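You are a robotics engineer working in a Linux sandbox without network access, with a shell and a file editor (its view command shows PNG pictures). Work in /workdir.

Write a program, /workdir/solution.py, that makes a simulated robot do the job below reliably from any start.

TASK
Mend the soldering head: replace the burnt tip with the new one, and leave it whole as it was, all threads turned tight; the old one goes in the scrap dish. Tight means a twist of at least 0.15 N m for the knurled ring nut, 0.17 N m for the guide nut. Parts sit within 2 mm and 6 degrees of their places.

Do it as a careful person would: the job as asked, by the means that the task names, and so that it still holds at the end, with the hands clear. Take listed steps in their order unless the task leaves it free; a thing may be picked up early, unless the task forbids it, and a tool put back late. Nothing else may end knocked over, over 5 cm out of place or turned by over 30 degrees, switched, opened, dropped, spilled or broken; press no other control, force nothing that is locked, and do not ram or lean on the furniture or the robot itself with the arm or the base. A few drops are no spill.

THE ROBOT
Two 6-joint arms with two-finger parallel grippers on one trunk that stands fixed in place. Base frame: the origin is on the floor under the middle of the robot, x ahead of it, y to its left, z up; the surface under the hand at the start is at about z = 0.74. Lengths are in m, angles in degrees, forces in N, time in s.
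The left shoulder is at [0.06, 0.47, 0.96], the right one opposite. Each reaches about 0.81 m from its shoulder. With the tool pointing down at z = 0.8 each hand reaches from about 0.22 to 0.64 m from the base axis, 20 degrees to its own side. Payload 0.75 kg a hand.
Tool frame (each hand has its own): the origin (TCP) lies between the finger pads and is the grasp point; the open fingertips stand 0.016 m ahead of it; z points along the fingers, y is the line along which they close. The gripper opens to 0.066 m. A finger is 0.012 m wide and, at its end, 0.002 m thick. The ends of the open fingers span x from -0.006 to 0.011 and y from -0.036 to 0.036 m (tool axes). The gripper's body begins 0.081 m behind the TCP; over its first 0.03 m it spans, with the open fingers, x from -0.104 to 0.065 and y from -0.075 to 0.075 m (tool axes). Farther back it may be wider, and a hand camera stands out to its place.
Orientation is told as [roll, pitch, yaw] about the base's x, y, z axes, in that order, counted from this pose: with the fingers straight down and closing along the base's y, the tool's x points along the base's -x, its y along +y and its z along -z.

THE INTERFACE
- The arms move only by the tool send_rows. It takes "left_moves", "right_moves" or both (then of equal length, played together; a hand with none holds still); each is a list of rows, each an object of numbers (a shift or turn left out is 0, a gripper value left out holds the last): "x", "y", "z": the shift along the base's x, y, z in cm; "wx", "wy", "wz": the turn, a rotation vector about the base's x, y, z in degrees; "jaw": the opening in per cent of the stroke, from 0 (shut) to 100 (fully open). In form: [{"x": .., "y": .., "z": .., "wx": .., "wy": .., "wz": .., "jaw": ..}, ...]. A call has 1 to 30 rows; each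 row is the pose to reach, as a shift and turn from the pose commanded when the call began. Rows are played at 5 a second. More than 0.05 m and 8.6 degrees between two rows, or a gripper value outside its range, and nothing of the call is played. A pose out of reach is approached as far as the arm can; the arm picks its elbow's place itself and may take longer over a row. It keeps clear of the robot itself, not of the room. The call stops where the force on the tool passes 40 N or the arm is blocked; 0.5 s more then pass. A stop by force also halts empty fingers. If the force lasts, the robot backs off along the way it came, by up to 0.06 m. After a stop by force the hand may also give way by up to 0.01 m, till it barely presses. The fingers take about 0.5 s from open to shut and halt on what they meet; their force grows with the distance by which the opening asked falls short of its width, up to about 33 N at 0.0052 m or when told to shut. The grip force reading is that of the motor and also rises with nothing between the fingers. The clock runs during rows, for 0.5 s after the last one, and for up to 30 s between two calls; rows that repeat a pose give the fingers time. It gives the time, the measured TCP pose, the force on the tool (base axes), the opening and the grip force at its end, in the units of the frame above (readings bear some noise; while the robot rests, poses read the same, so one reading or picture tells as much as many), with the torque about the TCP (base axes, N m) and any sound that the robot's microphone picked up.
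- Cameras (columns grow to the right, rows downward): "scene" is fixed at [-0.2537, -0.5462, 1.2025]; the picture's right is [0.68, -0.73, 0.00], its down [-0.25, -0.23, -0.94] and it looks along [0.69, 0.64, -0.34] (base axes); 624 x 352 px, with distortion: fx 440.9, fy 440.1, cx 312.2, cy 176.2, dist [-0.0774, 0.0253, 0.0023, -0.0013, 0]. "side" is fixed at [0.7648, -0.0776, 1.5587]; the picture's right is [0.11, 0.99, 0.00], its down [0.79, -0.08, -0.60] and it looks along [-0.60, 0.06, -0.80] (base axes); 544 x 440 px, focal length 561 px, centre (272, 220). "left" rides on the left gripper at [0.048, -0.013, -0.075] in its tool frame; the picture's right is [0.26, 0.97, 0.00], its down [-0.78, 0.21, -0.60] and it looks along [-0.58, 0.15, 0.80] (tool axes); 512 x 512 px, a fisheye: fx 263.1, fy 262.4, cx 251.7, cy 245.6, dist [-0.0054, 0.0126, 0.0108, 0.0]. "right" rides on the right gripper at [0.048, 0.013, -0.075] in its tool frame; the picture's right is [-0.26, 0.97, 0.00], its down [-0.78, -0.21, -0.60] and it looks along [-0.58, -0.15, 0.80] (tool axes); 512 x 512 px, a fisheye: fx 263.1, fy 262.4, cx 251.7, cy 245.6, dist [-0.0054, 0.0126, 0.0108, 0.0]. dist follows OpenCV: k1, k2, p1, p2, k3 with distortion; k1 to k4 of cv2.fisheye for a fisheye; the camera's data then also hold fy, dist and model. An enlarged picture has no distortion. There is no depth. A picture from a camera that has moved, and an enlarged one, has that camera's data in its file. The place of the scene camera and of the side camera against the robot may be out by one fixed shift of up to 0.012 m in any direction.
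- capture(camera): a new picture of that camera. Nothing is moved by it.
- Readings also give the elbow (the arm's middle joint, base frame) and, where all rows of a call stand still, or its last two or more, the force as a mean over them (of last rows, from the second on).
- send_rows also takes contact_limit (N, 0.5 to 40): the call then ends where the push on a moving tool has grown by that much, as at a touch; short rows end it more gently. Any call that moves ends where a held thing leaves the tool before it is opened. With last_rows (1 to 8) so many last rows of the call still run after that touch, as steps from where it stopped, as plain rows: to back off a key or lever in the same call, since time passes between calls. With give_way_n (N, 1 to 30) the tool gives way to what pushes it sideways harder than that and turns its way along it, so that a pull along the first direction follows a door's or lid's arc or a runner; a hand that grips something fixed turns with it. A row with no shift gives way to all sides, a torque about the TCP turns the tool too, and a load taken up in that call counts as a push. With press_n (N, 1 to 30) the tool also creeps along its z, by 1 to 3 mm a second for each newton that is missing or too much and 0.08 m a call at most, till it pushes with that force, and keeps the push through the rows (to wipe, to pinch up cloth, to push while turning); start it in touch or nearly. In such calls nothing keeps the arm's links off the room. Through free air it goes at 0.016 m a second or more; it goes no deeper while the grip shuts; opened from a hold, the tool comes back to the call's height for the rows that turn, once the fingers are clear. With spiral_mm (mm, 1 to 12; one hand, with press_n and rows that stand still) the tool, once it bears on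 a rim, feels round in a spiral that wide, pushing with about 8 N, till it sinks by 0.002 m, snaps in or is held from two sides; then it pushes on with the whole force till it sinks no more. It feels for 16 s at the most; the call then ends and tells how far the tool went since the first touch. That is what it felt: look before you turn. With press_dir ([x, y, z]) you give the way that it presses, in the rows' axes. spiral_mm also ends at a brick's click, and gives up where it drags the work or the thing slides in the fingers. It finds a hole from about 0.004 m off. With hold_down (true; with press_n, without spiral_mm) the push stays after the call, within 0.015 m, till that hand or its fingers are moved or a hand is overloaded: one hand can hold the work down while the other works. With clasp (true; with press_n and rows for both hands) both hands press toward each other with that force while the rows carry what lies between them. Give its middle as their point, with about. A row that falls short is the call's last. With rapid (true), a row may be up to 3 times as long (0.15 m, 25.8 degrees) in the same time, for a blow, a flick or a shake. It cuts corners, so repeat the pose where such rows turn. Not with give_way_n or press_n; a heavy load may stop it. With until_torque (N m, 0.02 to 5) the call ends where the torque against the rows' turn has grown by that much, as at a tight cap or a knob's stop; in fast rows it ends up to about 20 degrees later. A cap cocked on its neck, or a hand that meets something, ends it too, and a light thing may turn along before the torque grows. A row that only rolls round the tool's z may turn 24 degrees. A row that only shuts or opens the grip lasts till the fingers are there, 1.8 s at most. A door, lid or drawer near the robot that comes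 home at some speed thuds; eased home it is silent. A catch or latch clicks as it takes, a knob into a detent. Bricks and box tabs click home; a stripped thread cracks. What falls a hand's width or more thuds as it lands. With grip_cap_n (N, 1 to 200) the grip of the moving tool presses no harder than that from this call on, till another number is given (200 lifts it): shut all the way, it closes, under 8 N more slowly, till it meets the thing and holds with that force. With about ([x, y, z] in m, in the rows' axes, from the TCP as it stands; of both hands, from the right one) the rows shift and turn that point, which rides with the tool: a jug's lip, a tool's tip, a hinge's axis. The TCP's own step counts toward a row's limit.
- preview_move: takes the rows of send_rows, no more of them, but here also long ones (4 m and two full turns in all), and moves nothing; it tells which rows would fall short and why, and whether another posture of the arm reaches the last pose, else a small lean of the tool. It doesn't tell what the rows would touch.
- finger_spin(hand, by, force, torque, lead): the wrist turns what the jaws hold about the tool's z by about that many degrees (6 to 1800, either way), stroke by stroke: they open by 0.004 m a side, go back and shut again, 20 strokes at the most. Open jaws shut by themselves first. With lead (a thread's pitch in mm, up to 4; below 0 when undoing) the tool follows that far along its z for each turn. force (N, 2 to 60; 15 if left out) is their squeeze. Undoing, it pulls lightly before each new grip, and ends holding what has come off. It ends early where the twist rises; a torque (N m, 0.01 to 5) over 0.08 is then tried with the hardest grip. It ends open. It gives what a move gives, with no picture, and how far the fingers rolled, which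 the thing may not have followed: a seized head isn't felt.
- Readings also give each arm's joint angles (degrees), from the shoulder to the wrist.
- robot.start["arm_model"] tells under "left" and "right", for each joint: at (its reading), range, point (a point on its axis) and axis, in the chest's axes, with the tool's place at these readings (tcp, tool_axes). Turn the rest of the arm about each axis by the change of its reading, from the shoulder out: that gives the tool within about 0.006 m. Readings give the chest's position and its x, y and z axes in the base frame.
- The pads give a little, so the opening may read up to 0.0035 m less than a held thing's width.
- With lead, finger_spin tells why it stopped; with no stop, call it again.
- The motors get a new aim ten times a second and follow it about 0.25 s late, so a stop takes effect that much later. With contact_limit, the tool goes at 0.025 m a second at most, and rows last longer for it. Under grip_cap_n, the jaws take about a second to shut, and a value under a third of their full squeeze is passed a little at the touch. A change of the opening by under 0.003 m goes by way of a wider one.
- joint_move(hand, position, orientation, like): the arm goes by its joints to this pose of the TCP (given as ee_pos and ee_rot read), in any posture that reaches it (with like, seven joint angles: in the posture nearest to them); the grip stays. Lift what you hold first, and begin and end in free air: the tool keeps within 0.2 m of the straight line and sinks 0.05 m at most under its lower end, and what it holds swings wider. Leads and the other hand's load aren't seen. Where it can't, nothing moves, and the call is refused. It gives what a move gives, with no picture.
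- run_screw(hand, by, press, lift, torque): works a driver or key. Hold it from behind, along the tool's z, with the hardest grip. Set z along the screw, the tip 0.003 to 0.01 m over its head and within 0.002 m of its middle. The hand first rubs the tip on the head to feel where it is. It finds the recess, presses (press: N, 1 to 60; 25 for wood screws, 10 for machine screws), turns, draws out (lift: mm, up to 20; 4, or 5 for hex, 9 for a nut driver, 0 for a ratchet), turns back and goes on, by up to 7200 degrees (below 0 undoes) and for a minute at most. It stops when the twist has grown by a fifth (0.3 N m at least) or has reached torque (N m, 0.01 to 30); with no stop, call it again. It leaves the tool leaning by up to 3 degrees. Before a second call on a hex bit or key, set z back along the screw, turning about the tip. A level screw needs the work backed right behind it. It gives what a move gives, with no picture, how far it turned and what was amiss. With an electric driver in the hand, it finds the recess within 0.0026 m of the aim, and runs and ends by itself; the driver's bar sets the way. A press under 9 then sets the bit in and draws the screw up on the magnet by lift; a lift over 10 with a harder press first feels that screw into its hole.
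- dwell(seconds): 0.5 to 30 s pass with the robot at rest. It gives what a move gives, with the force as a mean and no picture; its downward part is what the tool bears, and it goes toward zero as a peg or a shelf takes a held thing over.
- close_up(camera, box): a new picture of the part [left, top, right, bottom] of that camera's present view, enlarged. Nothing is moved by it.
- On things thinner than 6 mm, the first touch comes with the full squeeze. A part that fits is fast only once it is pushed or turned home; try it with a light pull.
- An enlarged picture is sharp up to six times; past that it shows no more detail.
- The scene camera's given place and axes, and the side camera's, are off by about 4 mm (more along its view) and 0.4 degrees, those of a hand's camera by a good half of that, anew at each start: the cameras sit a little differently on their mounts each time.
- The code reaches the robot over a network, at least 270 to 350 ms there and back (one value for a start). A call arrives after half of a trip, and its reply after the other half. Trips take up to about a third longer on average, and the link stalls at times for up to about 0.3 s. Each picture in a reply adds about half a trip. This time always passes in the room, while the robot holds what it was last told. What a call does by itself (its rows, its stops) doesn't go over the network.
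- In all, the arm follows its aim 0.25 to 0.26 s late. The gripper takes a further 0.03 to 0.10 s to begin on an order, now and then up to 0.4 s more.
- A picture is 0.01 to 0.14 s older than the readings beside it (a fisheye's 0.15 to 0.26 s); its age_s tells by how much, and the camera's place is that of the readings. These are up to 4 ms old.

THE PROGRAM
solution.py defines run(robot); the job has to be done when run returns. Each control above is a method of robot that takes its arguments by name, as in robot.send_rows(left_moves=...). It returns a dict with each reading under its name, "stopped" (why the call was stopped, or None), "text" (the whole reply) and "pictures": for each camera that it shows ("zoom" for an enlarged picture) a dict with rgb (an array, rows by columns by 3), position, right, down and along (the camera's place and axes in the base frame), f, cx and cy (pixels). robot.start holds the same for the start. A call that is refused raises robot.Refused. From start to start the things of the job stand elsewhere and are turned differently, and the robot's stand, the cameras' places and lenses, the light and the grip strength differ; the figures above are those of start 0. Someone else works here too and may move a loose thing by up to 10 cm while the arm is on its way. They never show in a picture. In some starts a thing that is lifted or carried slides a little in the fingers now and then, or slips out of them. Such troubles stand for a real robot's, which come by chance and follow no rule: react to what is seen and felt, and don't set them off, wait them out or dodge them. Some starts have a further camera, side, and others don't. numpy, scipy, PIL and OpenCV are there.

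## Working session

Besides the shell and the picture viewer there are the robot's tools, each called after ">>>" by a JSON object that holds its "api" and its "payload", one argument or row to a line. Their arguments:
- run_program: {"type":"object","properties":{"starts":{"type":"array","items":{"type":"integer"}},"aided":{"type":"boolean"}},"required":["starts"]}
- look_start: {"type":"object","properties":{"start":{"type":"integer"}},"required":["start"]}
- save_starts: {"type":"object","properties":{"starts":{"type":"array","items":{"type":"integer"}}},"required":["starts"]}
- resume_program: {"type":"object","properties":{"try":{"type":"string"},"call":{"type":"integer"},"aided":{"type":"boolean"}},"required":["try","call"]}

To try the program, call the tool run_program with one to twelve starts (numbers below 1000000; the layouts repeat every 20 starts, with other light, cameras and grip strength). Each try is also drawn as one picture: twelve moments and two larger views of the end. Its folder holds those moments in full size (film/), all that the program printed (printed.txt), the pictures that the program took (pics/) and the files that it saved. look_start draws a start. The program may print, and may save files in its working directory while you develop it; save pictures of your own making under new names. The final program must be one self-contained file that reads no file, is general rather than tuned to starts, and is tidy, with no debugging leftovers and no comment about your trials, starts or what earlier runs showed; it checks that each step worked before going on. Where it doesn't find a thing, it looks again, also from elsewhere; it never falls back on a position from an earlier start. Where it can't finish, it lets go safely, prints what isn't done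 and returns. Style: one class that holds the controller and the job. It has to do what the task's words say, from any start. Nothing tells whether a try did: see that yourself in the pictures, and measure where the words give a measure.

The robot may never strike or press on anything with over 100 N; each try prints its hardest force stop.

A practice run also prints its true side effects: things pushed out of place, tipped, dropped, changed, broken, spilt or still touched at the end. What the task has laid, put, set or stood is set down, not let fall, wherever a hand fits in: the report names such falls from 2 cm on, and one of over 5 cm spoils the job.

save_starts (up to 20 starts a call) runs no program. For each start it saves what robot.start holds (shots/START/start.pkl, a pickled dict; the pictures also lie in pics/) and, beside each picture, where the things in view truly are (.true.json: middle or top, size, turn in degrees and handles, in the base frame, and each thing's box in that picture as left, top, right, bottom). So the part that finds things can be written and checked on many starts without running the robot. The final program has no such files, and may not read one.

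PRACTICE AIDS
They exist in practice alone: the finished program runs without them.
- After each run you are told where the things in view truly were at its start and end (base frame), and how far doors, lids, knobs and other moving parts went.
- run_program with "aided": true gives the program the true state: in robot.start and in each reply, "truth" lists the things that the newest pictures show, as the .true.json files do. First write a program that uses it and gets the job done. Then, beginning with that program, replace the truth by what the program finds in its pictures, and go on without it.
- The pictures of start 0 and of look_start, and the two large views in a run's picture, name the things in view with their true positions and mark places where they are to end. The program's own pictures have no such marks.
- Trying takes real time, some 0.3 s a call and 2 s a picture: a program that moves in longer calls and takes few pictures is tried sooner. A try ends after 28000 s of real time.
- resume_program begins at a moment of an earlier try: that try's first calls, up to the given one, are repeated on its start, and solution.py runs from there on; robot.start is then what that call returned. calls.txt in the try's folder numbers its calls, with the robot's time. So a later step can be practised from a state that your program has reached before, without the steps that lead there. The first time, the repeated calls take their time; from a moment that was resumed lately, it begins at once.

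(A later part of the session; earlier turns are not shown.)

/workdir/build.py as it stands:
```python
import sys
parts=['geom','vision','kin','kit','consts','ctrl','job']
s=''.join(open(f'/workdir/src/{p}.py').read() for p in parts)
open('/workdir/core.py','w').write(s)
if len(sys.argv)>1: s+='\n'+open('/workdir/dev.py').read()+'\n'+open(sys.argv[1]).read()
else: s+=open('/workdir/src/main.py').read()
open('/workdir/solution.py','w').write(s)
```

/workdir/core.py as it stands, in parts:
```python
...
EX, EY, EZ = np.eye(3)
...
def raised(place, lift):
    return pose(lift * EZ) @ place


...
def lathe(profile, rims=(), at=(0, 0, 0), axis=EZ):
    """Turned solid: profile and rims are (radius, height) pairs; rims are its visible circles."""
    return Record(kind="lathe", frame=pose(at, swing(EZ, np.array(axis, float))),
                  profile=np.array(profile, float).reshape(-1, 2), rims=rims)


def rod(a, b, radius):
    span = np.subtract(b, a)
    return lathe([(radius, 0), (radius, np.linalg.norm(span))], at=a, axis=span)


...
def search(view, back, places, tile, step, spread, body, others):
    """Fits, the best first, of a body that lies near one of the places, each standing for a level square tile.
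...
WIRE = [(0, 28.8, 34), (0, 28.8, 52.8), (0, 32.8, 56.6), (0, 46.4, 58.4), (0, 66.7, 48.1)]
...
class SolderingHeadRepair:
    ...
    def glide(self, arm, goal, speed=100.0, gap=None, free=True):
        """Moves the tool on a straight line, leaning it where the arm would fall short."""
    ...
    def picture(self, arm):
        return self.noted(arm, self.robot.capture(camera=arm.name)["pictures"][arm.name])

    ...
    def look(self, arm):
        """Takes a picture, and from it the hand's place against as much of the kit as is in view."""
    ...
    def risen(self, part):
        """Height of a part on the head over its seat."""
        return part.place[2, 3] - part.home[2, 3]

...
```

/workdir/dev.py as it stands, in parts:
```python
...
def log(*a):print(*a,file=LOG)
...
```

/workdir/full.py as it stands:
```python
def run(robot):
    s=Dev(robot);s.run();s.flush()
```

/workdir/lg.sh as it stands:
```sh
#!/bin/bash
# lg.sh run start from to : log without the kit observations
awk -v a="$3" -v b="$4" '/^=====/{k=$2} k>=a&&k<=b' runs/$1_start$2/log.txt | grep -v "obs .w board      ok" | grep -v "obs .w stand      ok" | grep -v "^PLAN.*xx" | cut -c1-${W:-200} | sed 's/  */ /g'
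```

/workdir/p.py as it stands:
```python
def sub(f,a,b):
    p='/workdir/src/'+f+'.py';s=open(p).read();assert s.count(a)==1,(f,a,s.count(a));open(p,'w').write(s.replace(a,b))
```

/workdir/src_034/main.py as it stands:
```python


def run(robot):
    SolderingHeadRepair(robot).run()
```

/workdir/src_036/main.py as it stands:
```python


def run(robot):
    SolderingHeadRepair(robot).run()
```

```bash
cd /workdir; cat > patch.py <<'E'
from p import sub
sub('ctrl','''            view.amiss = [name for name, (seen, points) in shown.items() if points > 180 and not seen]
            if not view.amiss:
''','''            if not any(points > 180 and not seen for seen, points in shown.values()):
''')
sub('job','''        if arm.force[2] < -7 or (seat is self.stand and "stand" in self.look(arm).amiss):
''','''        if arm.force[2] < -6.3:
''')
sub('job','''        self.glide(arm, raised(start, max(part.ledges[0] + 8, 26)), 60)
''','''        if part.ledges[0] > 14:
            self.glide(arm, raised(start, part.ledges[0] + 8), 60)
''')
sub('job','''should the stand come along, a nut is unscrewed further."""''','''a nut that still holds is unscrewed further."""''')
sub('job','''        needed = 360 * (nut.thread - self.risen(nut)) / nut.pitch + 150
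''','''        needed = 360 * max(nut.thread - self.risen(nut), 0) / nut.pitch + 150
''')
E
python patch.py
cat > t31.py <<'E'
import glob,re,numpy as np,collections
D=collections.defaultdict(list)
for f in sorted(glob.glob('runs/03[1-6]_*/log.txt')):
    part=None;arm=False
    for l in open(f):
        if l.startswith('PLAN') and 'put' not in l and 'turn' not in l:part=l[5:14];arm=0
        elif part and ' gap ' in l[:12]:arm=1
        elif part and arm and ' glide ' in l[:12]:
            F=[float(x) for x in re.search(r'F \[(.*?)\]',l)[1].split()];D[part,arm].append(F[2]);arm+=1
            if arm==3:part=None
for k,v in sorted(D.items()):print(k,len(v),np.sort(v)[:6],np.median(v))
E
python t31.py; for s in 100 109; do W=200 ./lg.sh 036 $s 6 6 | tail -22; done
```

```text
('burnt tip', 1) 59 [-4.7 -4.5 -3.2 -3.1 -3.  -2.8] -1.5
('burnt tip', 2) 59 [-3.  -2.9 -2.1 -2.1 -2.  -2. ] -1.0
('guide nut', 1) 109 [-3.4 -2.9 -2.8 -2.6 -2.4 -2.4] -0.8
('guide nut', 2) 104 [-2.9 -2.5 -2.3 -2.3 -2.3 -2.3] -0.7
('new tip (', 1) 20 [-3.5 -3.2 -2.6 -2.  -1.9 -1.9] -1.45
('new tip (', 2) 20 [-2.  -1.9 -1.8 -1.6 -1.5 -1.5] -1.15
('new tip l', 1) 13 [-3.  -2.3 -2.3 -2.  -1.8 -1.8] -1.7
('new tip l', 2) 13 [-2.6 -2.5 -1.8 -1.8 -1.5 -1.2] -1.2
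('new tip r', 1) 21 [-2.6 -2.4 -2.3 -2.1 -1.7 -1.7] -1.5
('new tip r', 2) 21 [-2.8 -2.1 -1.8 -1.8 -1.7 -1.6] -1.1
('ring nut ', 1) 1 [-2.5] -2.5
('ring nut ', 2) 1 [-1.5] -1.5
("sleeve ('", 1) 44 [-2.8 -2.7 -2.7 -2.6 -2.4 -2.4] -1.5
("sleeve ('", 2) 42 [-3.4 -2.9 -2.8 -2.4 -2.2 -2. ] -0.9
('sleeve le', 1) 74 [-3.6 -3.2 -3.  -2.8 -2.8 -2.8] -1.45
('sleeve le', 2) 73 [-3.8 -2.8 -2.6 -2.3 -2.3 -2.1] -1.0
('sleeve ri', 1) 2 [0.1 0.4] 0.25
('sleeve ri', 2) 2 [-0.4  1.5] 0.55
('wire guid', 1) 108 [-4.9 -4.7 -4.6 -4.  -3.9 -3.4] -1.35
('wire guid', 2) 108 [-3.1 -2.9 -2.9 -2.5 -2.5 -2.4] -1.0
 188 obs rw stand NO ag 0.00 n 0 sur 0.0 [-0. 0. 0. 0. 0. 0.] 0.0s
 189 obs rz burnt tip ok ag 0.72 n 168 sur 0.2 [ 0.07 -0.02 0.06 0.02 0.21 -0.01] 0.0s [ 26.01 -267.62 795.37] z [19.58 44.87] yaw 68.2 TRUE[189] [ 26. -267. 795.] yaw -61.0 tilt 59
 189 obs rw scrap dish ok ag 0.52 n 326 sur 1.6 [-0.53 -3.03 0.01 -0.05 -0.8 0.46] 0.1s [ 25.96 -274.33 747.9 ] z [-0.19 -1.93] yaw 52.4 TRUE[189] [ 25. -274. 758.] yaw 52.0 tilt 0
 190 settle 3.0 calls 1 [ 1.74 -3.8 -5.32 0.42 -0.43 0.49] -> [-1.51 -0.73 -0.37 -0.33 0.33 0.07]
 191 glide r tcp [ 32.61 -261.27 780.63] z [ -8.96 -20.68] hd 68.0 gap 7.8 F [-2.9 -3.5 1.4] M [ 0.06 -0.07 0.01] q [ 43. 41. 87. -11. 73. -18.] g 32.9
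 miss [-1.27 -0.72 -2.95]
 192 glide r tcp [ 33.21 -260.86 780.03] z [ -9.19 -20.79] hd 67.6 gap 7.8 F [1.7 0. 3.3] M [-0.12 0.07 -0.02] q [ 43. 41. 87. -11. 73. -18.] g 33.0
 miss [-1.84 -1.11 -3.37]
 193 gap r tcp [ 33.61 -260.48 778.53] z [ -8.9 -20.52] hd 67.7 gap 16.9 F [3.7 2.3 0.2] M [-0.14 0.13 -0.02] q [ 43. 41. 87. -11. 73. -18.] g 0.0
 194 glide r tcp [ 35.05 -259.01 814.31] z [ -8.72 -20.28] hd 67.5 gap 16.9 F [ 4.6 3.8 -1.4] M [-0.08 0.12 -0.05] q [ 43. 37. 86. -11. 77. -18.] g 0.0
 miss [-1.48 -1.49 -0.76]
 195 obs rw stand NO ag 0.00 n 0 sur 0.0 [-0. 0. 0. 0. 0. 0.] 0.0s
 196 obs rz burnt tip NO ag 0.33 n 212 sur 1.2 [-0.81 -0.87 -3.47 -2.92 0.17 -0.1 ] 0.1s [ 31.02 -266.05 757.05] z [22.31 52.74] yaw -112.9 TRUE[196] [ 29. -269. 757.] yaw -17.0 tilt 92
!!!!! TROUBLE 196 Trouble('the burnt tip is not seen where it was set down') ['<lambda>:1621', 'scrap:1480', 'carry:1443', 'see_resting:1420']
FIND 196 burnt tip
 197 glide r tcp [ 33.76 -258.96 941.35] z [ -8.73 -20.02] hd 67.6 gap 16.9 F [2.4 3.8 1.7] M [-0.07 0.14 -0.08] q [ 43. 26. 78. -10. 95. -21.] g 0.0
 miss [ 0.53 -0.66 -0.36]
 198 sweep r tcp [ 32.02 -265.48 943.73] z [0.61 0.26] hd 37.8 gap 16.9 F [ 1.8 2.3 -0.9] M [ 0.02 -0.02 0.03] q [38. 11. 98. -1. 70. 3.] g 0.0
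 199 gap r tcp [ 31.82 -265.58 943.64] z [0.53 0.21] hd 37.9 gap 65.9 F [2.7 2.2 0.6] M [ 0.05 -0.02 -0.04] q [38. 11. 98. -1. 70. 3.] g 0.2
 200 obs rw scrap dish ok ag 0.70 n 276 sur 2.4 [-4.88 -0.28 -2.9 0.34 0.06 0.57] 0.1s [ 24.81 -276.88 747.87] z [ 0.14 -0.07] yaw 51.9 TRUE[200] [ 25. -274. 758.] yaw 52.0 tilt 0
FOUND 200 burnt tip board [ 26.54 -273.77 757.97] z [35.33 45.07] yaw -132.4 tilt 92 TRUE[200] [ 29. -269. 757.] yaw -17.0 tilt 92
MARK 7 201 t 448.3 wall 06:15:43
 194 obs rw stand NO ag 0.25 n 26 sur 0.1 [ 0.05 0.09 0.07 0.01 0. -0.01] 0.0s
 195 obs rz burnt tip ok ag 0.73 n 144 sur 0.3 [ 0.13 -0.02 0.04 -0.06 0.18 -0. ] 0.0s [ -34.17 -226.17 798.25] z [45.9 18.65] yaw 24.7 TRUE[195] [ -34. -226. 799.] yaw -105.0 tilt 60
 195 obs rw scrap dish ok ag 0.50 n 311 sur 2.4 [ 3.36 -3.16 -0.52 -0.2 -0.8 -0.28] 0.1s [ -34.49 -227.98 747.79] z [-0.23 -1.16] yaw 37.6 TRUE[195] [ -35. -227. 758.] yaw 38.0 tilt 0
 196 settle 3.0 calls 1 [ 3.43 -0.71 -8.41 0.05 -0.53 -0.12] -> [-1.05 -0.58 -0.01 -0.15 0.2 0.11]
 197 glide r tcp [ -19.7 -221.84 782.15] z [-22.43 -8.54] hd 23.0 gap 7.6 F [-0.4 -0.3 2.5] M [-0.06 0.09 0.03] q [44. 52. 65. 7. 85. 20.] g 32.8
 miss [-0.31 -0.57 -3.46]
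 198 glide r tcp [ -18.9 -220.96 781.63] z [-22.22 -8.32] hd 23.2 gap 7.6 F [1.7 2.1 3.6] M [-0.06 0.08 -0.01] q [44. 52. 65. 7. 84. 20.] g 32.7
 miss [-1.16 -1.47 -3.91]
 199 gap r tcp [ -18.9 -221.05 781.63] z [-22.23 -8.29] hd 23.1 gap 16.5 F [0. 0.4 0.9] M [ 0.05 -0.03 0.05] q [44. 52. 65. 7. 84. 20.] g 0.1
 200 glide r tcp [ -17.6 -220.38 815.86] z [-21.92 -8.16] hd 22.9 gap 16.5 F [ 5.1 4.5 -1.3] M [-0.06 0.1 -0.01] q [44. 48. 65. 7. 88. 20.] g 0.1
 miss [-1.37 -0.67 0.8 ]
 201 obs rw stand NO ag 0.38 n 28 sur 0.4 [ 0.02 0.08 0.16 0.03 0.01 -0.02] 0.0s
 202 obs rz burnt tip NO ag 0.42 n 212 sur 0.9 [ 0.4 -1.54 -3.14 -0.3 0.24 -0.01] 0.1s [ -25.74 -223.79 756.85] z [53.07 21.51] yaw -157.9 TRUE[202] [ -30. -225. 757.] yaw -57.0 tilt 92
!!!!! TROUBLE 202 Trouble('the burnt tip is not seen where it was set down') ['<lambda>:1621', 'scrap:1480', 'carry:1443', 'see_resting:1420']
FIND 202 burnt tip
 203 glide r tcp [ -17.14 -220.23 942.93] z [-21.67 -7.9 ] hd 23.3 gap 16.5 F [-0.8 0.5 -0.4] M [ 0.09 -0.08 -0.01] q [ 44. 40. 54. 7. 105. 23.] g 0.0
 miss [-0.59 -0.96 -1.94]
 204 sweep r tcp [ -25.21 -223.53 943.89] z [0.15 0.53] hd 47.6 gap 16.5 F [ 1.6 1.6 -0.9] M [0. 0.03 0.03] q [48. 22. 83. -2. 74. 2.] g 0.2
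 205 gap r tcp [ -25.21 -223.53 943.98] z [0.15 0.53] hd 47.6 gap 65.8 F [ 2.1 2.6 -0.3] M [-0.02 0.07 0.02] q [48. 22. 83. -2. 74. 2.] g 0.0
 206 obs rw scrap dish ok ag 0.63 n 205 sur 2.8 [-3.76 -1.22 -3.47 0.33 0.24 -0.33] 0.1s [ -35.48 -228.77 747.84] z [ 0.2 -0.04] yaw 37.5 TRUE[206] [ -35. -227. 758.] yaw 38.0 tilt 0
FOUND 206 burnt tip board [ -35.02 -227.29 757.94] z [45.4 34.9] yaw -146.6 tilt 92 TRUE[206] [ -30. -225. 757.] yaw -57.0 tilt 92
MARK 7 207 t 456.4 wall 06:15:43
```

```bash
cd /workdir; python build.py; awk 'length>120{print FILENAME": "FNR": "length}' src/*.py; python -m pyflakes solution.py 2>&1 | head; python - <<'E'
import re,ast
s=open('/workdir/solution.py').read()
t=ast.parse(s)
names=set()
for n in ast.walk(t):
    if isinstance(n,ast.FunctionDef):names.add(n.name)
for n in t.body:
    if isinstance(n,ast.Assign):
        for x in ast.walk(n.targets[0]):
            if isinstance(x,ast.Name):names.add(x.id)
for n in sorted(names):
    c=len(re.findall(r'\b'+n+r'\b',s))
    if c<2:print('unused',n)
# unused args
for n in ast.walk(t):
    if isinstance(n,ast.FunctionDef):
        used={x.id for x in ast.walk(n) if isinstance(x,ast.Name) and isinstance(x.ctx,ast.Load)}
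        for a in n.args.args:
            if a.arg not in used and a.arg!='self':print('arg',n.name,a.arg)
        for x in ast.walk(n):
            if isinstance(x,ast.Name) and isinstance(x.ctx,ast.Store) and x.id not in used and x.id!='_':print('var',n.name,x.id)
print(len(s.split('\n')))
E
head -12 solution.py
```

```text
src/job.py: 225: 121
src/kit.py: 44: 122
src/kit.py: 45: 126
src/kit.py: 48: 121
python3.13: No module named pyflakes
unused EX
1685
import itertools
import math
from types import SimpleNamespace as Record

import cv2
import numpy as np
from scipy.linalg import block_diag
from scipy.spatial.transform import Rotation

# Lengths are in mm, angles in degrees unless named otherwise; a pose is a 4 x 4 matrix.
EX, EY, EZ = np.eye(3)
```

```bash
cd /workdir; cat > patch.py <<'E'
from p import sub
sub('geom','''import itertools
import math
''','''"""Replaces the burnt tip of a soldering head.

The hand cameras find each thing by fitting the outline of its model to the edges in a picture. The head is taken
apart onto the pad (guide nut, wire guide, sleeve with ring nut), the burnt tip is laid in the scrap dish, and the
head is put together again with the new tip. Each nut is drawn tight by the twist felt at the wrist.
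"""

import itertools
import math
''')
sub('geom','EX, EY, EZ = np.eye(3)','EY, EZ = np.eye(3)[1:]')
sub('kit','''RING_NUT = [lathe([(13.1, 0.8), (13.1, 11), (13, 11), (13, 16), (12.5, 16.5)], [(13.1, 0.8), (12.5, 16.5), (6.55, 16.5)])]
GUIDE_NUT = [lathe([(6.9, 0), (6.9, 5.4), (12.5, 5.4), (12.5, 13.5), (11.8, 14)], [(12.5, 5.4), (12.5, 13.5), (3.33, 14.05)])]
''','''RING_NUT = [lathe([(13.1, 0.8), (13.1, 11), (13, 11), (13, 16), (12.5, 16.5)],
                  [(13.1, 0.8), (12.5, 16.5), (6.55, 16.5)])]
GUIDE_NUT = [lathe([(6.9, 0), (6.9, 5.4), (12.5, 5.4), (12.5, 13.5), (11.8, 14)],
                   [(12.5, 5.4), (12.5, 13.5), (3.33, 14.05)])]
''')
sub('kit','''         lathe([], [(2.3, 10)], (0, 18.1, 0)), lathe([], [(3.3, 10)]), *(rod(a, b, 1.6) for a, b in zip(WIRE, WIRE[1:]))]
''','''         lathe([], [(2.3, 10)], (0, 18.1, 0)), lathe([], [(3.3, 10)]),
         *(rod(a, b, 1.6) for a, b in zip(WIRE, WIRE[1:]))]
''')
sub('job','''        return [Record(arm=arm, grip=grip, cost=cost, start=start) for arm, grip, cost, start in ways if cost < math.inf]
''','''        return [Record(arm=arm, grip=grip, cost=cost, start=start)
                for arm, grip, cost, start in ways if cost < math.inf]
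''')
E
python patch.py; grep -n "EX" dev.py mock.py chaos*.py | head; python build.py full.py; OMP_NUM_THREADS=1 python -u mock.py "[15]" | tail -4; cp -r src src_039
```

```text
  scrap the burnt tip                    calls  21 clear 1.6 stand@146 [('left', 25)] [ 66.  42. 131.  51. 111.  89.] 1s
  fit the new tip                        calls  22 clear 1.6 stand@176 [('left', 6)] [66. 61. 99. 46. 85. 83.] 1s
The head is whole again with its new tip.
  calls 350 t 651
```

>>> {"api": "run_program", "payload": {
  "starts": [135,151,171,122,123,126,128,130,134,137,139,141],
  "aided": true
}}

```text
start 135: the program ran to its end; ended at 1027 s after 491 calls; force stops 0; side effects: none; picture: runs/039_start135/film.png
truly, at the start (base frame, m): new tip middle [0.45, 0.01, 0.778], turned -90.0 degrees; tip sleeve middle [0.4, 0.19, 0.852], turned -90.0 degrees; wire guide middle [0.4, 0.148, 0.878], turned -90.0 degrees; knurled ring nut middle [0.4, 0.19, 0.833], turned -90.0 degrees; guide nut middle [0.4, 0.12, 0.865], turned -90.0 degrees; burnt tip middle [0.4, 0.19, 0.862], turned -90.0 degrees; scrap dish top [0.367, 0.006, 0.752], turned 28.0 degrees; scrap dish middle [0.367, 0.006, 0.758], turned 28.0 degrees; service stand middle [0.4, 0.19, 0.809], turned -90.0 degrees; brown kit board middle [0.4, 0.17, 0.751], turned -90.0 degrees; soldering head leaflet middle [0.689, 0.165, 0.873], turned -94.0 degrees
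truly, at the end (base frame, m): new tip middle [0.394, 0.187, 0.862], turned -79.0 degrees; tip sleeve middle [0.394, 0.187, 0.852], turned -95.0 degrees; wire guide middle [0.393, 0.145, 0.878], turned -93.0 degrees; knurled ring nut middle [0.395, 0.187, 0.833], turned 104.0 degrees; guide nut middle [0.391, 0.117, 0.865], turned 21.0 degrees; burnt tip middle [0.362, 0.008, 0.757], turned -110.0 degrees; scrap dish top [0.367, 0.006, 0.752], turned 28.0 degrees; service stand middle [0.395, 0.187, 0.809], turned -93.0 degrees; brown kit board middle [0.4, 0.17, 0.751], turned -90.0 degrees; soldering head leaflet middle [0.689, 0.165, 0.873], turned -94.0 degrees
take off the guide nut: the guide nut is not seen in the fingers
fit the guide nut: the guide nut is not where it was
The head is whole again with its new tip.

start 151: the program ran to its end; ended at 970 s after 487 calls; force stops 0; side effects: none; picture: runs/039_start151/film.png
truly, at the start (base frame, m): new tip middle [0.5, -0.09, 0.778], turned -90.0 degrees; tip sleeve middle [0.45, 0.09, 0.852], turned -90.0 degrees; wire guide middle [0.45, 0.048, 0.878], turned -90.0 degrees; knurled ring nut middle [0.45, 0.09, 0.833], turned -90.0 degrees; guide nut middle [0.45, 0.02, 0.865], turned -90.0 degrees; burnt tip middle [0.45, 0.09, 0.862], turned -90.0 degrees; scrap dish top [0.405, -0.095, 0.752], turned -90.0 degrees; scrap dish middle [0.405, -0.095, 0.758], turned -90.0 degrees; service stand middle [0.45, 0.09, 0.809], turned -90.0 degrees; brown kit board middle [0.45, 0.07, 0.751], turned -90.0 degrees
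truly, at the end (base frame, m): new tip middle [0.439, 0.083, 0.862], turned -79.0 degrees; tip sleeve middle [0.44, 0.083, 0.852], turned -91.0 degrees; wire guide middle [0.436, 0.041, 0.878], turned -95.0 degrees; knurled ring nut middle [0.439, 0.083, 0.833], turned 131.0 degrees; guide nut middle [0.433, 0.013, 0.865], turned 49.0 degrees; burnt tip middle [0.401, -0.087, 0.757], turned 52.0 degrees; scrap dish top [0.405, -0.095, 0.752], turned -90.0 degrees; scrap dish middle [0.405, -0.095, 0.758], turned -90.0 degrees; service stand middle [0.439, 0.083, 0.809], turned -95.0 degrees
The head is whole again with its new tip.

start 171: the program ran to its end; ended at 949 s after 462 calls; force stops 0; side effects: none; picture: runs/039_start171/film.png
truly, at the start (base frame, m): new tip middle [0.5, -0.09, 0.778], turned -90.0 degrees; tip sleeve middle [0.45, 0.09, 0.852], turned -90.0 degrees; wire guide middle [0.45, 0.048, 0.878], turned -90.0 degrees; knurled ring nut middle [0.45, 0.09, 0.833], turned -90.0 degrees; guide nut middle [0.45, 0.02, 0.865], turned -90.0 degrees; burnt tip middle [0.45, 0.09, 0.862], turned -90.0 degrees; scrap dish top [0.405, -0.095, 0.752], turned -90.0 degrees; scrap dish middle [0.405, -0.095, 0.758], turned -90.0 degrees; service stand middle [0.45, 0.09, 0.809], turned -90.0 degrees; brown kit board middle [0.45, 0.07, 0.751], turned -90.0 degrees
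truly, at the end (base frame, m): new tip middle [0.437, 0.081, 0.862], turned -78.0 degrees; tip sleeve middle [0.437, 0.081, 0.852], turned -86.0 degrees; wire guide middle [0.435, 0.039, 0.878], turned -92.0 degrees; knurled ring nut middle [0.437, 0.081, 0.833], turned 131.0 degrees; guide nut middle [0.434, 0.011, 0.865], turned 61.0 degrees; burnt tip middle [0.403, -0.086, 0.757], turned 49.0 degrees; scrap dish top [0.405, -0.095, 0.752], turned -90.0 degrees; scrap dish middle [0.405, -0.095, 0.758], turned -90.0 degrees; service stand middle [0.437, 0.081, 0.809], turned -93.0 degrees
The head is whole again with its new tip.

start 122: the program ran to its end; ended at 907 s after 451 calls; force stops 0; side effects: none; picture: runs/039_start122/film.png
truly, at the start (base frame, m): new tip middle [0.4, -0.09, 0.778], turned -90.0 degrees; tip sleeve middle [0.35, 0.09, 0.852], turned -90.0 degrees; wire guide middle [0.35, 0.048, 0.878], turned -90.0 degrees; knurled ring nut middle [0.35, 0.09, 0.833], turned -90.0 degrees; guide nut middle [0.35, 0.02, 0.865], turned -90.0 degrees; burnt tip middle [0.35, 0.09, 0.862], turned -90.0 degrees; scrap dish top [0.33, -0.123, 0.752], turned 86.0 degrees; service stand middle [0.35, 0.09, 0.809], turned -90.0 degrees; brown kit board middle [0.35, 0.07, 0.751], turned -90.0 degrees; scrap dish middle [0.33, -0.123, 0.758], turned 86.0 degrees; soldering head leaflet middle [0.613, -0.011, 0.873], turned -93.0 degrees
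truly, at the end (base frame, m): new tip middle [0.345, 0.088, 0.862], turned -80.0 degrees; tip sleeve middle [0.345, 0.088, 0.852], turned -89.0 degrees; wire guide middle [0.343, 0.045, 0.878], turned -93.0 degrees; knurled ring nut middle [0.345, 0.088, 0.833], turned 97.0 degrees; guide nut middle [0.342, 0.018, 0.865], turned 55.0 degrees; burnt tip middle [0.326, -0.119, 0.757], turned -138.0 degrees; scrap dish top [0.33, -0.123, 0.752], turned 86.0 degrees; scrap dish middle [0.33, -0.123, 0.758], turned 86.0 degrees; service stand middle [0.345, 0.088, 0.809], turned -93.0 degrees
The head is whole again with its new tip.

start 123: the program ran to its end; ended at 920 s after 459 calls; force stops 0; side effects: none; picture: runs/039_start123/film.png
truly, at the start (base frame, m): new tip middle [0.4, 0.06, 0.778], turned -90.0 degrees; tip sleeve middle [0.35, 0.24, 0.852], turned -90.0 degrees; wire guide middle [0.35, 0.198, 0.878], turned -90.0 degrees; knurled ring nut middle [0.35, 0.24, 0.833], turned -90.0 degrees; guide nut middle [0.35, 0.17, 0.865], turned -90.0 degrees; burnt tip middle [0.35, 0.24, 0.862], turned -90.0 degrees; scrap dish top [0.409, -0.041, 0.752], turned 127.0 degrees; scrap dish middle [0.409, -0.041, 0.758], turned 127.0 degrees; service stand middle [0.35, 0.24, 0.809], turned -90.0 degrees; brown kit board middle [0.35, 0.22, 0.751], turned -90.0 degrees; soldering head leaflet middle [0.636, 0.157, 0.873], turned -99.0 degrees
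truly, at the end (base frame, m): new tip middle [0.346, 0.237, 0.862], turned -90.0 degrees; tip sleeve middle [0.346, 0.237, 0.852], turned -105.0 degrees; wire guide middle [0.345, 0.194, 0.878], turned -91.0 degrees; knurled ring nut middle [0.346, 0.237, 0.833], turned 113.0 degrees; guide nut middle [0.345, 0.167, 0.865], turned 36.0 degrees; burnt tip middle [0.404, -0.039, 0.757], turned -143.0 degrees; scrap dish top [0.409, -0.043, 0.752], turned 127.0 degrees; service stand middle [0.346, 0.237, 0.809], turned -91.0 degrees; brown kit board middle [0.35, 0.22, 0.751], turned -90.0 degrees; soldering head leaflet middle [0.636, 0.157, 0.873], turned -99.0 degrees
The head is whole again with its new tip.

start 126: the program ran to its end; ended at 439 s after 226 calls; force stops 0; side effects: none; picture: runs/039_start126/film.png
truly, at the start (base frame, m): new tip middle [0.45, 0.01, 0.778], turned -90.0 degrees; tip sleeve middle [0.4, 0.19, 0.852], turned -90.0 degrees; wire guide middle [0.4, 0.148, 0.878], turned -90.0 degrees; knurled ring nut middle [0.4, 0.19, 0.833], turned -90.0 degrees; guide nut middle [0.4, 0.12, 0.865], turned -90.0 degrees; burnt tip middle [0.4, 0.19, 0.862], turned -90.0 degrees; scrap dish top [0.355, 0.005, 0.752], turned -90.0 degrees; scrap dish middle [0.355, 0.005, 0.758], turned -90.0 degrees; service stand middle [0.4, 0.19, 0.809], turned -90.0 degrees; brown kit board middle [0.4, 0.17, 0.751], turned -90.0 degrees; soldering head leaflet middle [0.667, 0.091, 0.873], turned -85.0 degrees
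truly, at the end (base frame, m): new tip middle [0.45, 0.01, 0.778], turned -90.0 degrees; tip sleeve middle [0.339, 0.383, 0.771], turned -52.0 degrees; wire guide middle [0.401, 0.367, 0.781], turned -90.0 degrees; knurled ring nut middle [0.34, 0.383, 0.759], turned 157.0 degrees; guide nut middle [0.341, 0.334, 0.758], turned 83.0 degrees; burnt tip middle [0.34, 0.383, 0.781], turned -52.0 degrees; scrap dish top [0.355, 0.005, 0.752], turned -90.0 degrees; service stand middle [0.398, 0.188, 0.809], turned -90.0 degrees; brown kit board middle [0.4, 0.17, 0.751], turned -90.0 degrees
take off the sleeve and the ring nut: the sleeve is not seen in the fingers
take off the sleeve and the ring nut: the sleeve is not seen in the fingers
take off the sleeve and the ring nut: the sleeve is not seen in the fingers
take off the sleeve and the ring nut: the sleeve is not seen in the fingers
take off the sleeve and the ring nut: the sleeve is not seen in the fingers
take off the sleeve and the ring nut: the sleeve is not seen in the fingers
set down the sleeve: the sleeve is not seen in the fingers
set down the sleeve: the sleeve is not seen in the fingers
set down the sleeve: the sleeve is not seen in the fingers
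set down the sleeve: the sleeve is not seen in the fingers
set down the sleeve: the sleeve is not seen in the fingers
set down the sleeve: the sleeve is not seen in the fingers
Not done: take off the sleeve and the ring nut; scrap the burnt tip; fit the new tip; fit the sleeve and the ring nut; tighten the ring nut; fit the wire guide; fit the guide nut; tighten the guide nut

start 128: the program ran to its end; ended at 963 s after 471 calls; force stops 0; side effects: none; picture: runs/039_start128/film.png
truly, at the start (base frame, m): new tip middle [0.4, -0.04, 0.778], turned -90.0 degrees; tip sleeve middle [0.35, 0.14, 0.852], turned -90.0 degrees; wire guide middle [0.35, 0.098, 0.878], turned -90.0 degrees; knurled ring nut middle [0.35, 0.14, 0.833], turned -90.0 degrees; guide nut middle [0.35, 0.07, 0.865], turned -90.0 degrees; burnt tip middle [0.35, 0.14, 0.862], turned -90.0 degrees; scrap dish top [0.4, -0.138, 0.752], turned 88.0 degrees; service stand middle [0.35, 0.14, 0.809], turned -90.0 degrees; brown kit board middle [0.35, 0.12, 0.751], turned -90.0 degrees; scrap dish middle [0.4, -0.138, 0.758], turned 88.0 degrees; soldering head leaflet middle [0.6, 0.072, 0.873], turned -86.0 degrees
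truly, at the end (base frame, m): new tip middle [0.348, 0.136, 0.862], turned -74.0 degrees; tip sleeve middle [0.348, 0.136, 0.852], turned -82.0 degrees; wire guide middle [0.35, 0.093, 0.878], turned -87.0 degrees; knurled ring nut middle [0.348, 0.136, 0.833], turned 117.0 degrees; guide nut middle [0.351, 0.066, 0.865], turned 43.0 degrees; burnt tip middle [0.388, -0.141, 0.757], turned -139.0 degrees; scrap dish top [0.4, -0.138, 0.752], turned 88.0 degrees; service stand middle [0.348, 0.136, 0.809], turned -88.0 degrees; scrap dish middle [0.4, -0.138, 0.758], turned 88.0 degrees; brown kit board middle [0.35, 0.12, 0.751], turned -90.0 degrees; soldering head leaflet middle [0.6, 0.072, 0.873], turned -86.0 degrees
The head is whole again with its new tip.

start 130: the program ran to its end; ended at 1109 s after 552 calls; force stops 0; side effects: none; picture: runs/039_start130/film.png
truly, at the start (base frame, m): new tip middle [0.4, -0.09, 0.778], turned -90.0 degrees; tip sleeve middle [0.35, 0.09, 0.852], turned -90.0 degrees; wire guide middle [0.35, 0.048, 0.878], turned -90.0 degrees; knurled ring nut middle [0.35, 0.09, 0.833], turned -90.0 degrees; guide nut middle [0.35, 0.02, 0.865], turned -90.0 degrees; burnt tip middle [0.35, 0.09, 0.862], turned -90.0 degrees; scrap dish top [0.332, -0.062, 0.752], turned -96.0 degrees; scrap dish middle [0.332, -0.062, 0.758], turned -96.0 degrees; service stand middle [0.35, 0.09, 0.809], turned -90.0 degrees; brown kit board middle [0.35, 0.07, 0.751], turned -90.0 degrees; soldering head leaflet middle [0.604, 0.17, 0.873], turned -89.0 degrees
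truly, at the end (base frame, m): new tip middle [0.345, 0.085, 0.862], turned -70.0 degrees; tip sleeve middle [0.345, 0.085, 0.852], turned -106.0 degrees; wire guide middle [0.349, 0.043, 0.878], turned -86.0 degrees; knurled ring nut middle [0.345, 0.085, 0.833], turned 155.0 degrees; guide nut middle [0.351, 0.015, 0.865], turned 21.0 degrees; burnt tip middle [0.341, -0.063, 0.757], turned -128.0 degrees; scrap dish top [0.332, -0.062, 0.752], turned -96.0 degrees; soldering head leaflet middle [0.604, 0.17, 0.873], turned -89.0 degrees; service stand middle [0.345, 0.085, 0.809], turned -86.0 degrees
unscrew the ring nut: the ring nut is not where it was
unscrew the ring nut: the ring nut is not where it was
unscrew the ring nut: the ring nut is not where it was
take off the sleeve and the ring nut: the sleeve was stuck
take off the sleeve and the ring nut: the sleeve left the fingers
take off the sleeve and the ring nut: the left arm was stopped in row 6 (left hand): the held thing left the tool; the commanded pose is now the measured one
The head is whole again with its new tip.

start 134: the program ran to its end; ended at 971 s after 477 calls; force stops 0; side effects: none; picture: runs/039_start134/film.png
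truly, at the start (base frame, m): new tip middle [0.45, 0.01, 0.778], turned -90.0 degrees; tip sleeve middle [0.4, 0.19, 0.852], turned -90.0 degrees; wire guide middle [0.4, 0.148, 0.878], turned -90.0 degrees; knurled ring nut middle [0.4, 0.19, 0.833], turned -90.0 degrees; guide nut middle [0.4, 0.12, 0.865], turned -90.0 degrees; burnt tip middle [0.4, 0.19, 0.862], turned -90.0 degrees; scrap dish top [0.355, 0.005, 0.752], turned -90.0 degrees; scrap dish middle [0.355, 0.005, 0.758], turned -90.0 degrees; service stand middle [0.4, 0.19, 0.809], turned -90.0 degrees; brown kit board middle [0.4, 0.17, 0.751], turned -90.0 degrees; soldering head leaflet middle [0.654, 0.208, 0.873], turned -97.0 degrees
truly, at the end (base frame, m): new tip middle [0.396, 0.186, 0.862], turned -88.0 degrees; tip sleeve middle [0.396, 0.186, 0.852], turned -88.0 degrees; wire guide middle [0.395, 0.144, 0.878], turned -91.0 degrees; knurled ring nut middle [0.396, 0.186, 0.833], turned 87.0 degrees; guide nut middle [0.394, 0.116, 0.865], turned 21.0 degrees; burnt tip middle [0.354, 0.006, 0.757], turned -146.0 degrees; scrap dish top [0.355, 0.005, 0.752], turned -90.0 degrees; service stand middle [0.396, 0.186, 0.809], turned -92.0 degrees; soldering head leaflet middle [0.654, 0.208, 0.873], turned -97.0 degrees; brown kit board middle [0.4, 0.17, 0.751], turned -90.0 degrees
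fit the guide nut: the guide nut is not where it was
The head is whole again with its new tip.

start 137: the program ran to its end; ended at 917 s after 466 calls; force stops 0; side effects: none; picture: runs/039_start137/film.png
truly, at the start (base frame, m): new tip middle [0.45, -0.09, 0.778], turned -90.0 degrees; tip sleeve middle [0.4, 0.09, 0.852], turned -90.0 degrees; wire guide middle [0.4, 0.048, 0.878], turned -90.0 degrees; knurled ring nut middle [0.4, 0.09, 0.833], turned -90.0 degrees; guide nut middle [0.4, 0.02, 0.865], turned -90.0 degrees; burnt tip middle [0.4, 0.09, 0.862], turned -90.0 degrees; scrap dish top [0.402, -0.17, 0.752], turned 36.0 degrees; service stand middle [0.4, 0.09, 0.809], turned -90.0 degrees; brown kit board middle [0.4, 0.07, 0.751], turned -90.0 degrees; scrap dish middle [0.402, -0.17, 0.758], turned 36.0 degrees; soldering head leaflet middle [0.67, 0.073, 0.873], turned -86.0 degrees
truly, at the end (base frame, m): new tip middle [0.395, 0.089, 0.862], turned -73.0 degrees; tip sleeve middle [0.395, 0.089, 0.852], turned -83.0 degrees; wire guide middle [0.396, 0.047, 0.878], turned -89.0 degrees; knurled ring nut middle [0.396, 0.089, 0.833], turned 118.0 degrees; guide nut middle [0.397, 0.019, 0.865], turned 54.0 degrees; burnt tip middle [0.406, -0.167, 0.757], turned -5.0 degrees; scrap dish top [0.402, -0.17, 0.752], turned 36.0 degrees; scrap dish middle [0.402, -0.17, 0.758], turned 36.0 degrees; service stand middle [0.396, 0.089, 0.809], turned -89.0 degrees; brown kit board middle [0.4, 0.07, 0.751], turned -90.0 degrees
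The head is whole again with its new tip.

start 139: the program ran to its end; ended at 951 s after 456 calls; force stops 0; side effects: none; picture: runs/039_start139/film.png
truly, at the start (base frame, m): new tip middle [0.45, 0.01, 0.778], turned -90.0 degrees; tip sleeve middle [0.4, 0.19, 0.852], turned -90.0 degrees; wire guide middle [0.4, 0.148, 0.878], turned -90.0 degrees; knurled ring nut middle [0.4, 0.19, 0.833], turned -90.0 degrees; guide nut middle [0.4, 0.12, 0.865], turned -90.0 degrees; burnt tip middle [0.4, 0.19, 0.862], turned -90.0 degrees; scrap dish top [0.355, 0.005, 0.752], turned -90.0 degrees; scrap dish middle [0.355, 0.005, 0.758], turned -90.0 degrees; service stand middle [0.4, 0.19, 0.809], turned -90.0 degrees; brown kit board middle [0.4, 0.17, 0.751], turned -90.0 degrees; soldering head leaflet middle [0.706, 0.136, 0.873], turned -105.0 degrees
truly, at the end (base frame, m): new tip middle [0.391, 0.186, 0.862], turned -95.0 degrees; tip sleeve middle [0.392, 0.186, 0.852], turned -71.0 degrees; wire guide middle [0.388, 0.143, 0.878], turned -95.0 degrees; knurled ring nut middle [0.392, 0.186, 0.833], turned 131.0 degrees; guide nut middle [0.385, 0.116, 0.865], turned 7.0 degrees; burnt tip middle [0.352, 0.009, 0.757], turned -136.0 degrees; scrap dish top [0.355, 0.005, 0.752], turned -90.0 degrees; service stand middle [0.392, 0.186, 0.809], turned -95.0 degrees; brown kit board middle [0.4, 0.17, 0.751], turned -90.0 degrees
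The head is whole again with its new tip.

start 141: the program ran to its end; ended at 1051 s after 522 calls; force stops 0; side effects: none; picture: runs/039_start141/film.png
truly, at the start (base frame, m): new tip middle [0.45, -0.14, 0.778], turned -90.0 degrees; tip sleeve middle [0.4, 0.04, 0.852], turned -90.0 degrees; wire guide middle [0.4, -0.002, 0.878], turned -90.0 degrees; knurled ring nut middle [0.4, 0.04, 0.833], turned -90.0 degrees; guide nut middle [0.4, -0.03, 0.865], turned -90.0 degrees; burnt tip middle [0.4, 0.04, 0.862], turned -90.0 degrees; scrap dish top [0.435, -0.218, 0.752], turned 25.0 degrees; scrap dish middle [0.435, -0.218, 0.758], turned 25.0 degrees; service stand middle [0.4, 0.04, 0.809], turned -90.0 degrees; brown kit board middle [0.4, 0.02, 0.751], turned -90.0 degrees; soldering head leaflet middle [0.687, -0.016, 0.873], turned -81.0 degrees
truly, at the end (base frame, m): new tip middle [0.408, 0.024, 0.862], turned -79.0 degrees; tip sleeve middle [0.409, 0.024, 0.852], turned -76.0 degrees; wire guide middle [0.408, -0.018, 0.878], turned -90.0 degrees; knurled ring nut middle [0.408, 0.024, 0.833], turned 104.0 degrees; guide nut middle [0.407, -0.046, 0.865], turned 19.0 degrees; burnt tip middle [0.433, -0.221, 0.757], turned 126.0 degrees; scrap dish top [0.435, -0.218, 0.752], turned 25.0 degrees; scrap dish middle [0.435, -0.218, 0.758], turned 25.0 degrees
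take off the sleeve and the ring nut: the burnt tip came along in the sleeve
The head is whole again with its new tip.
```

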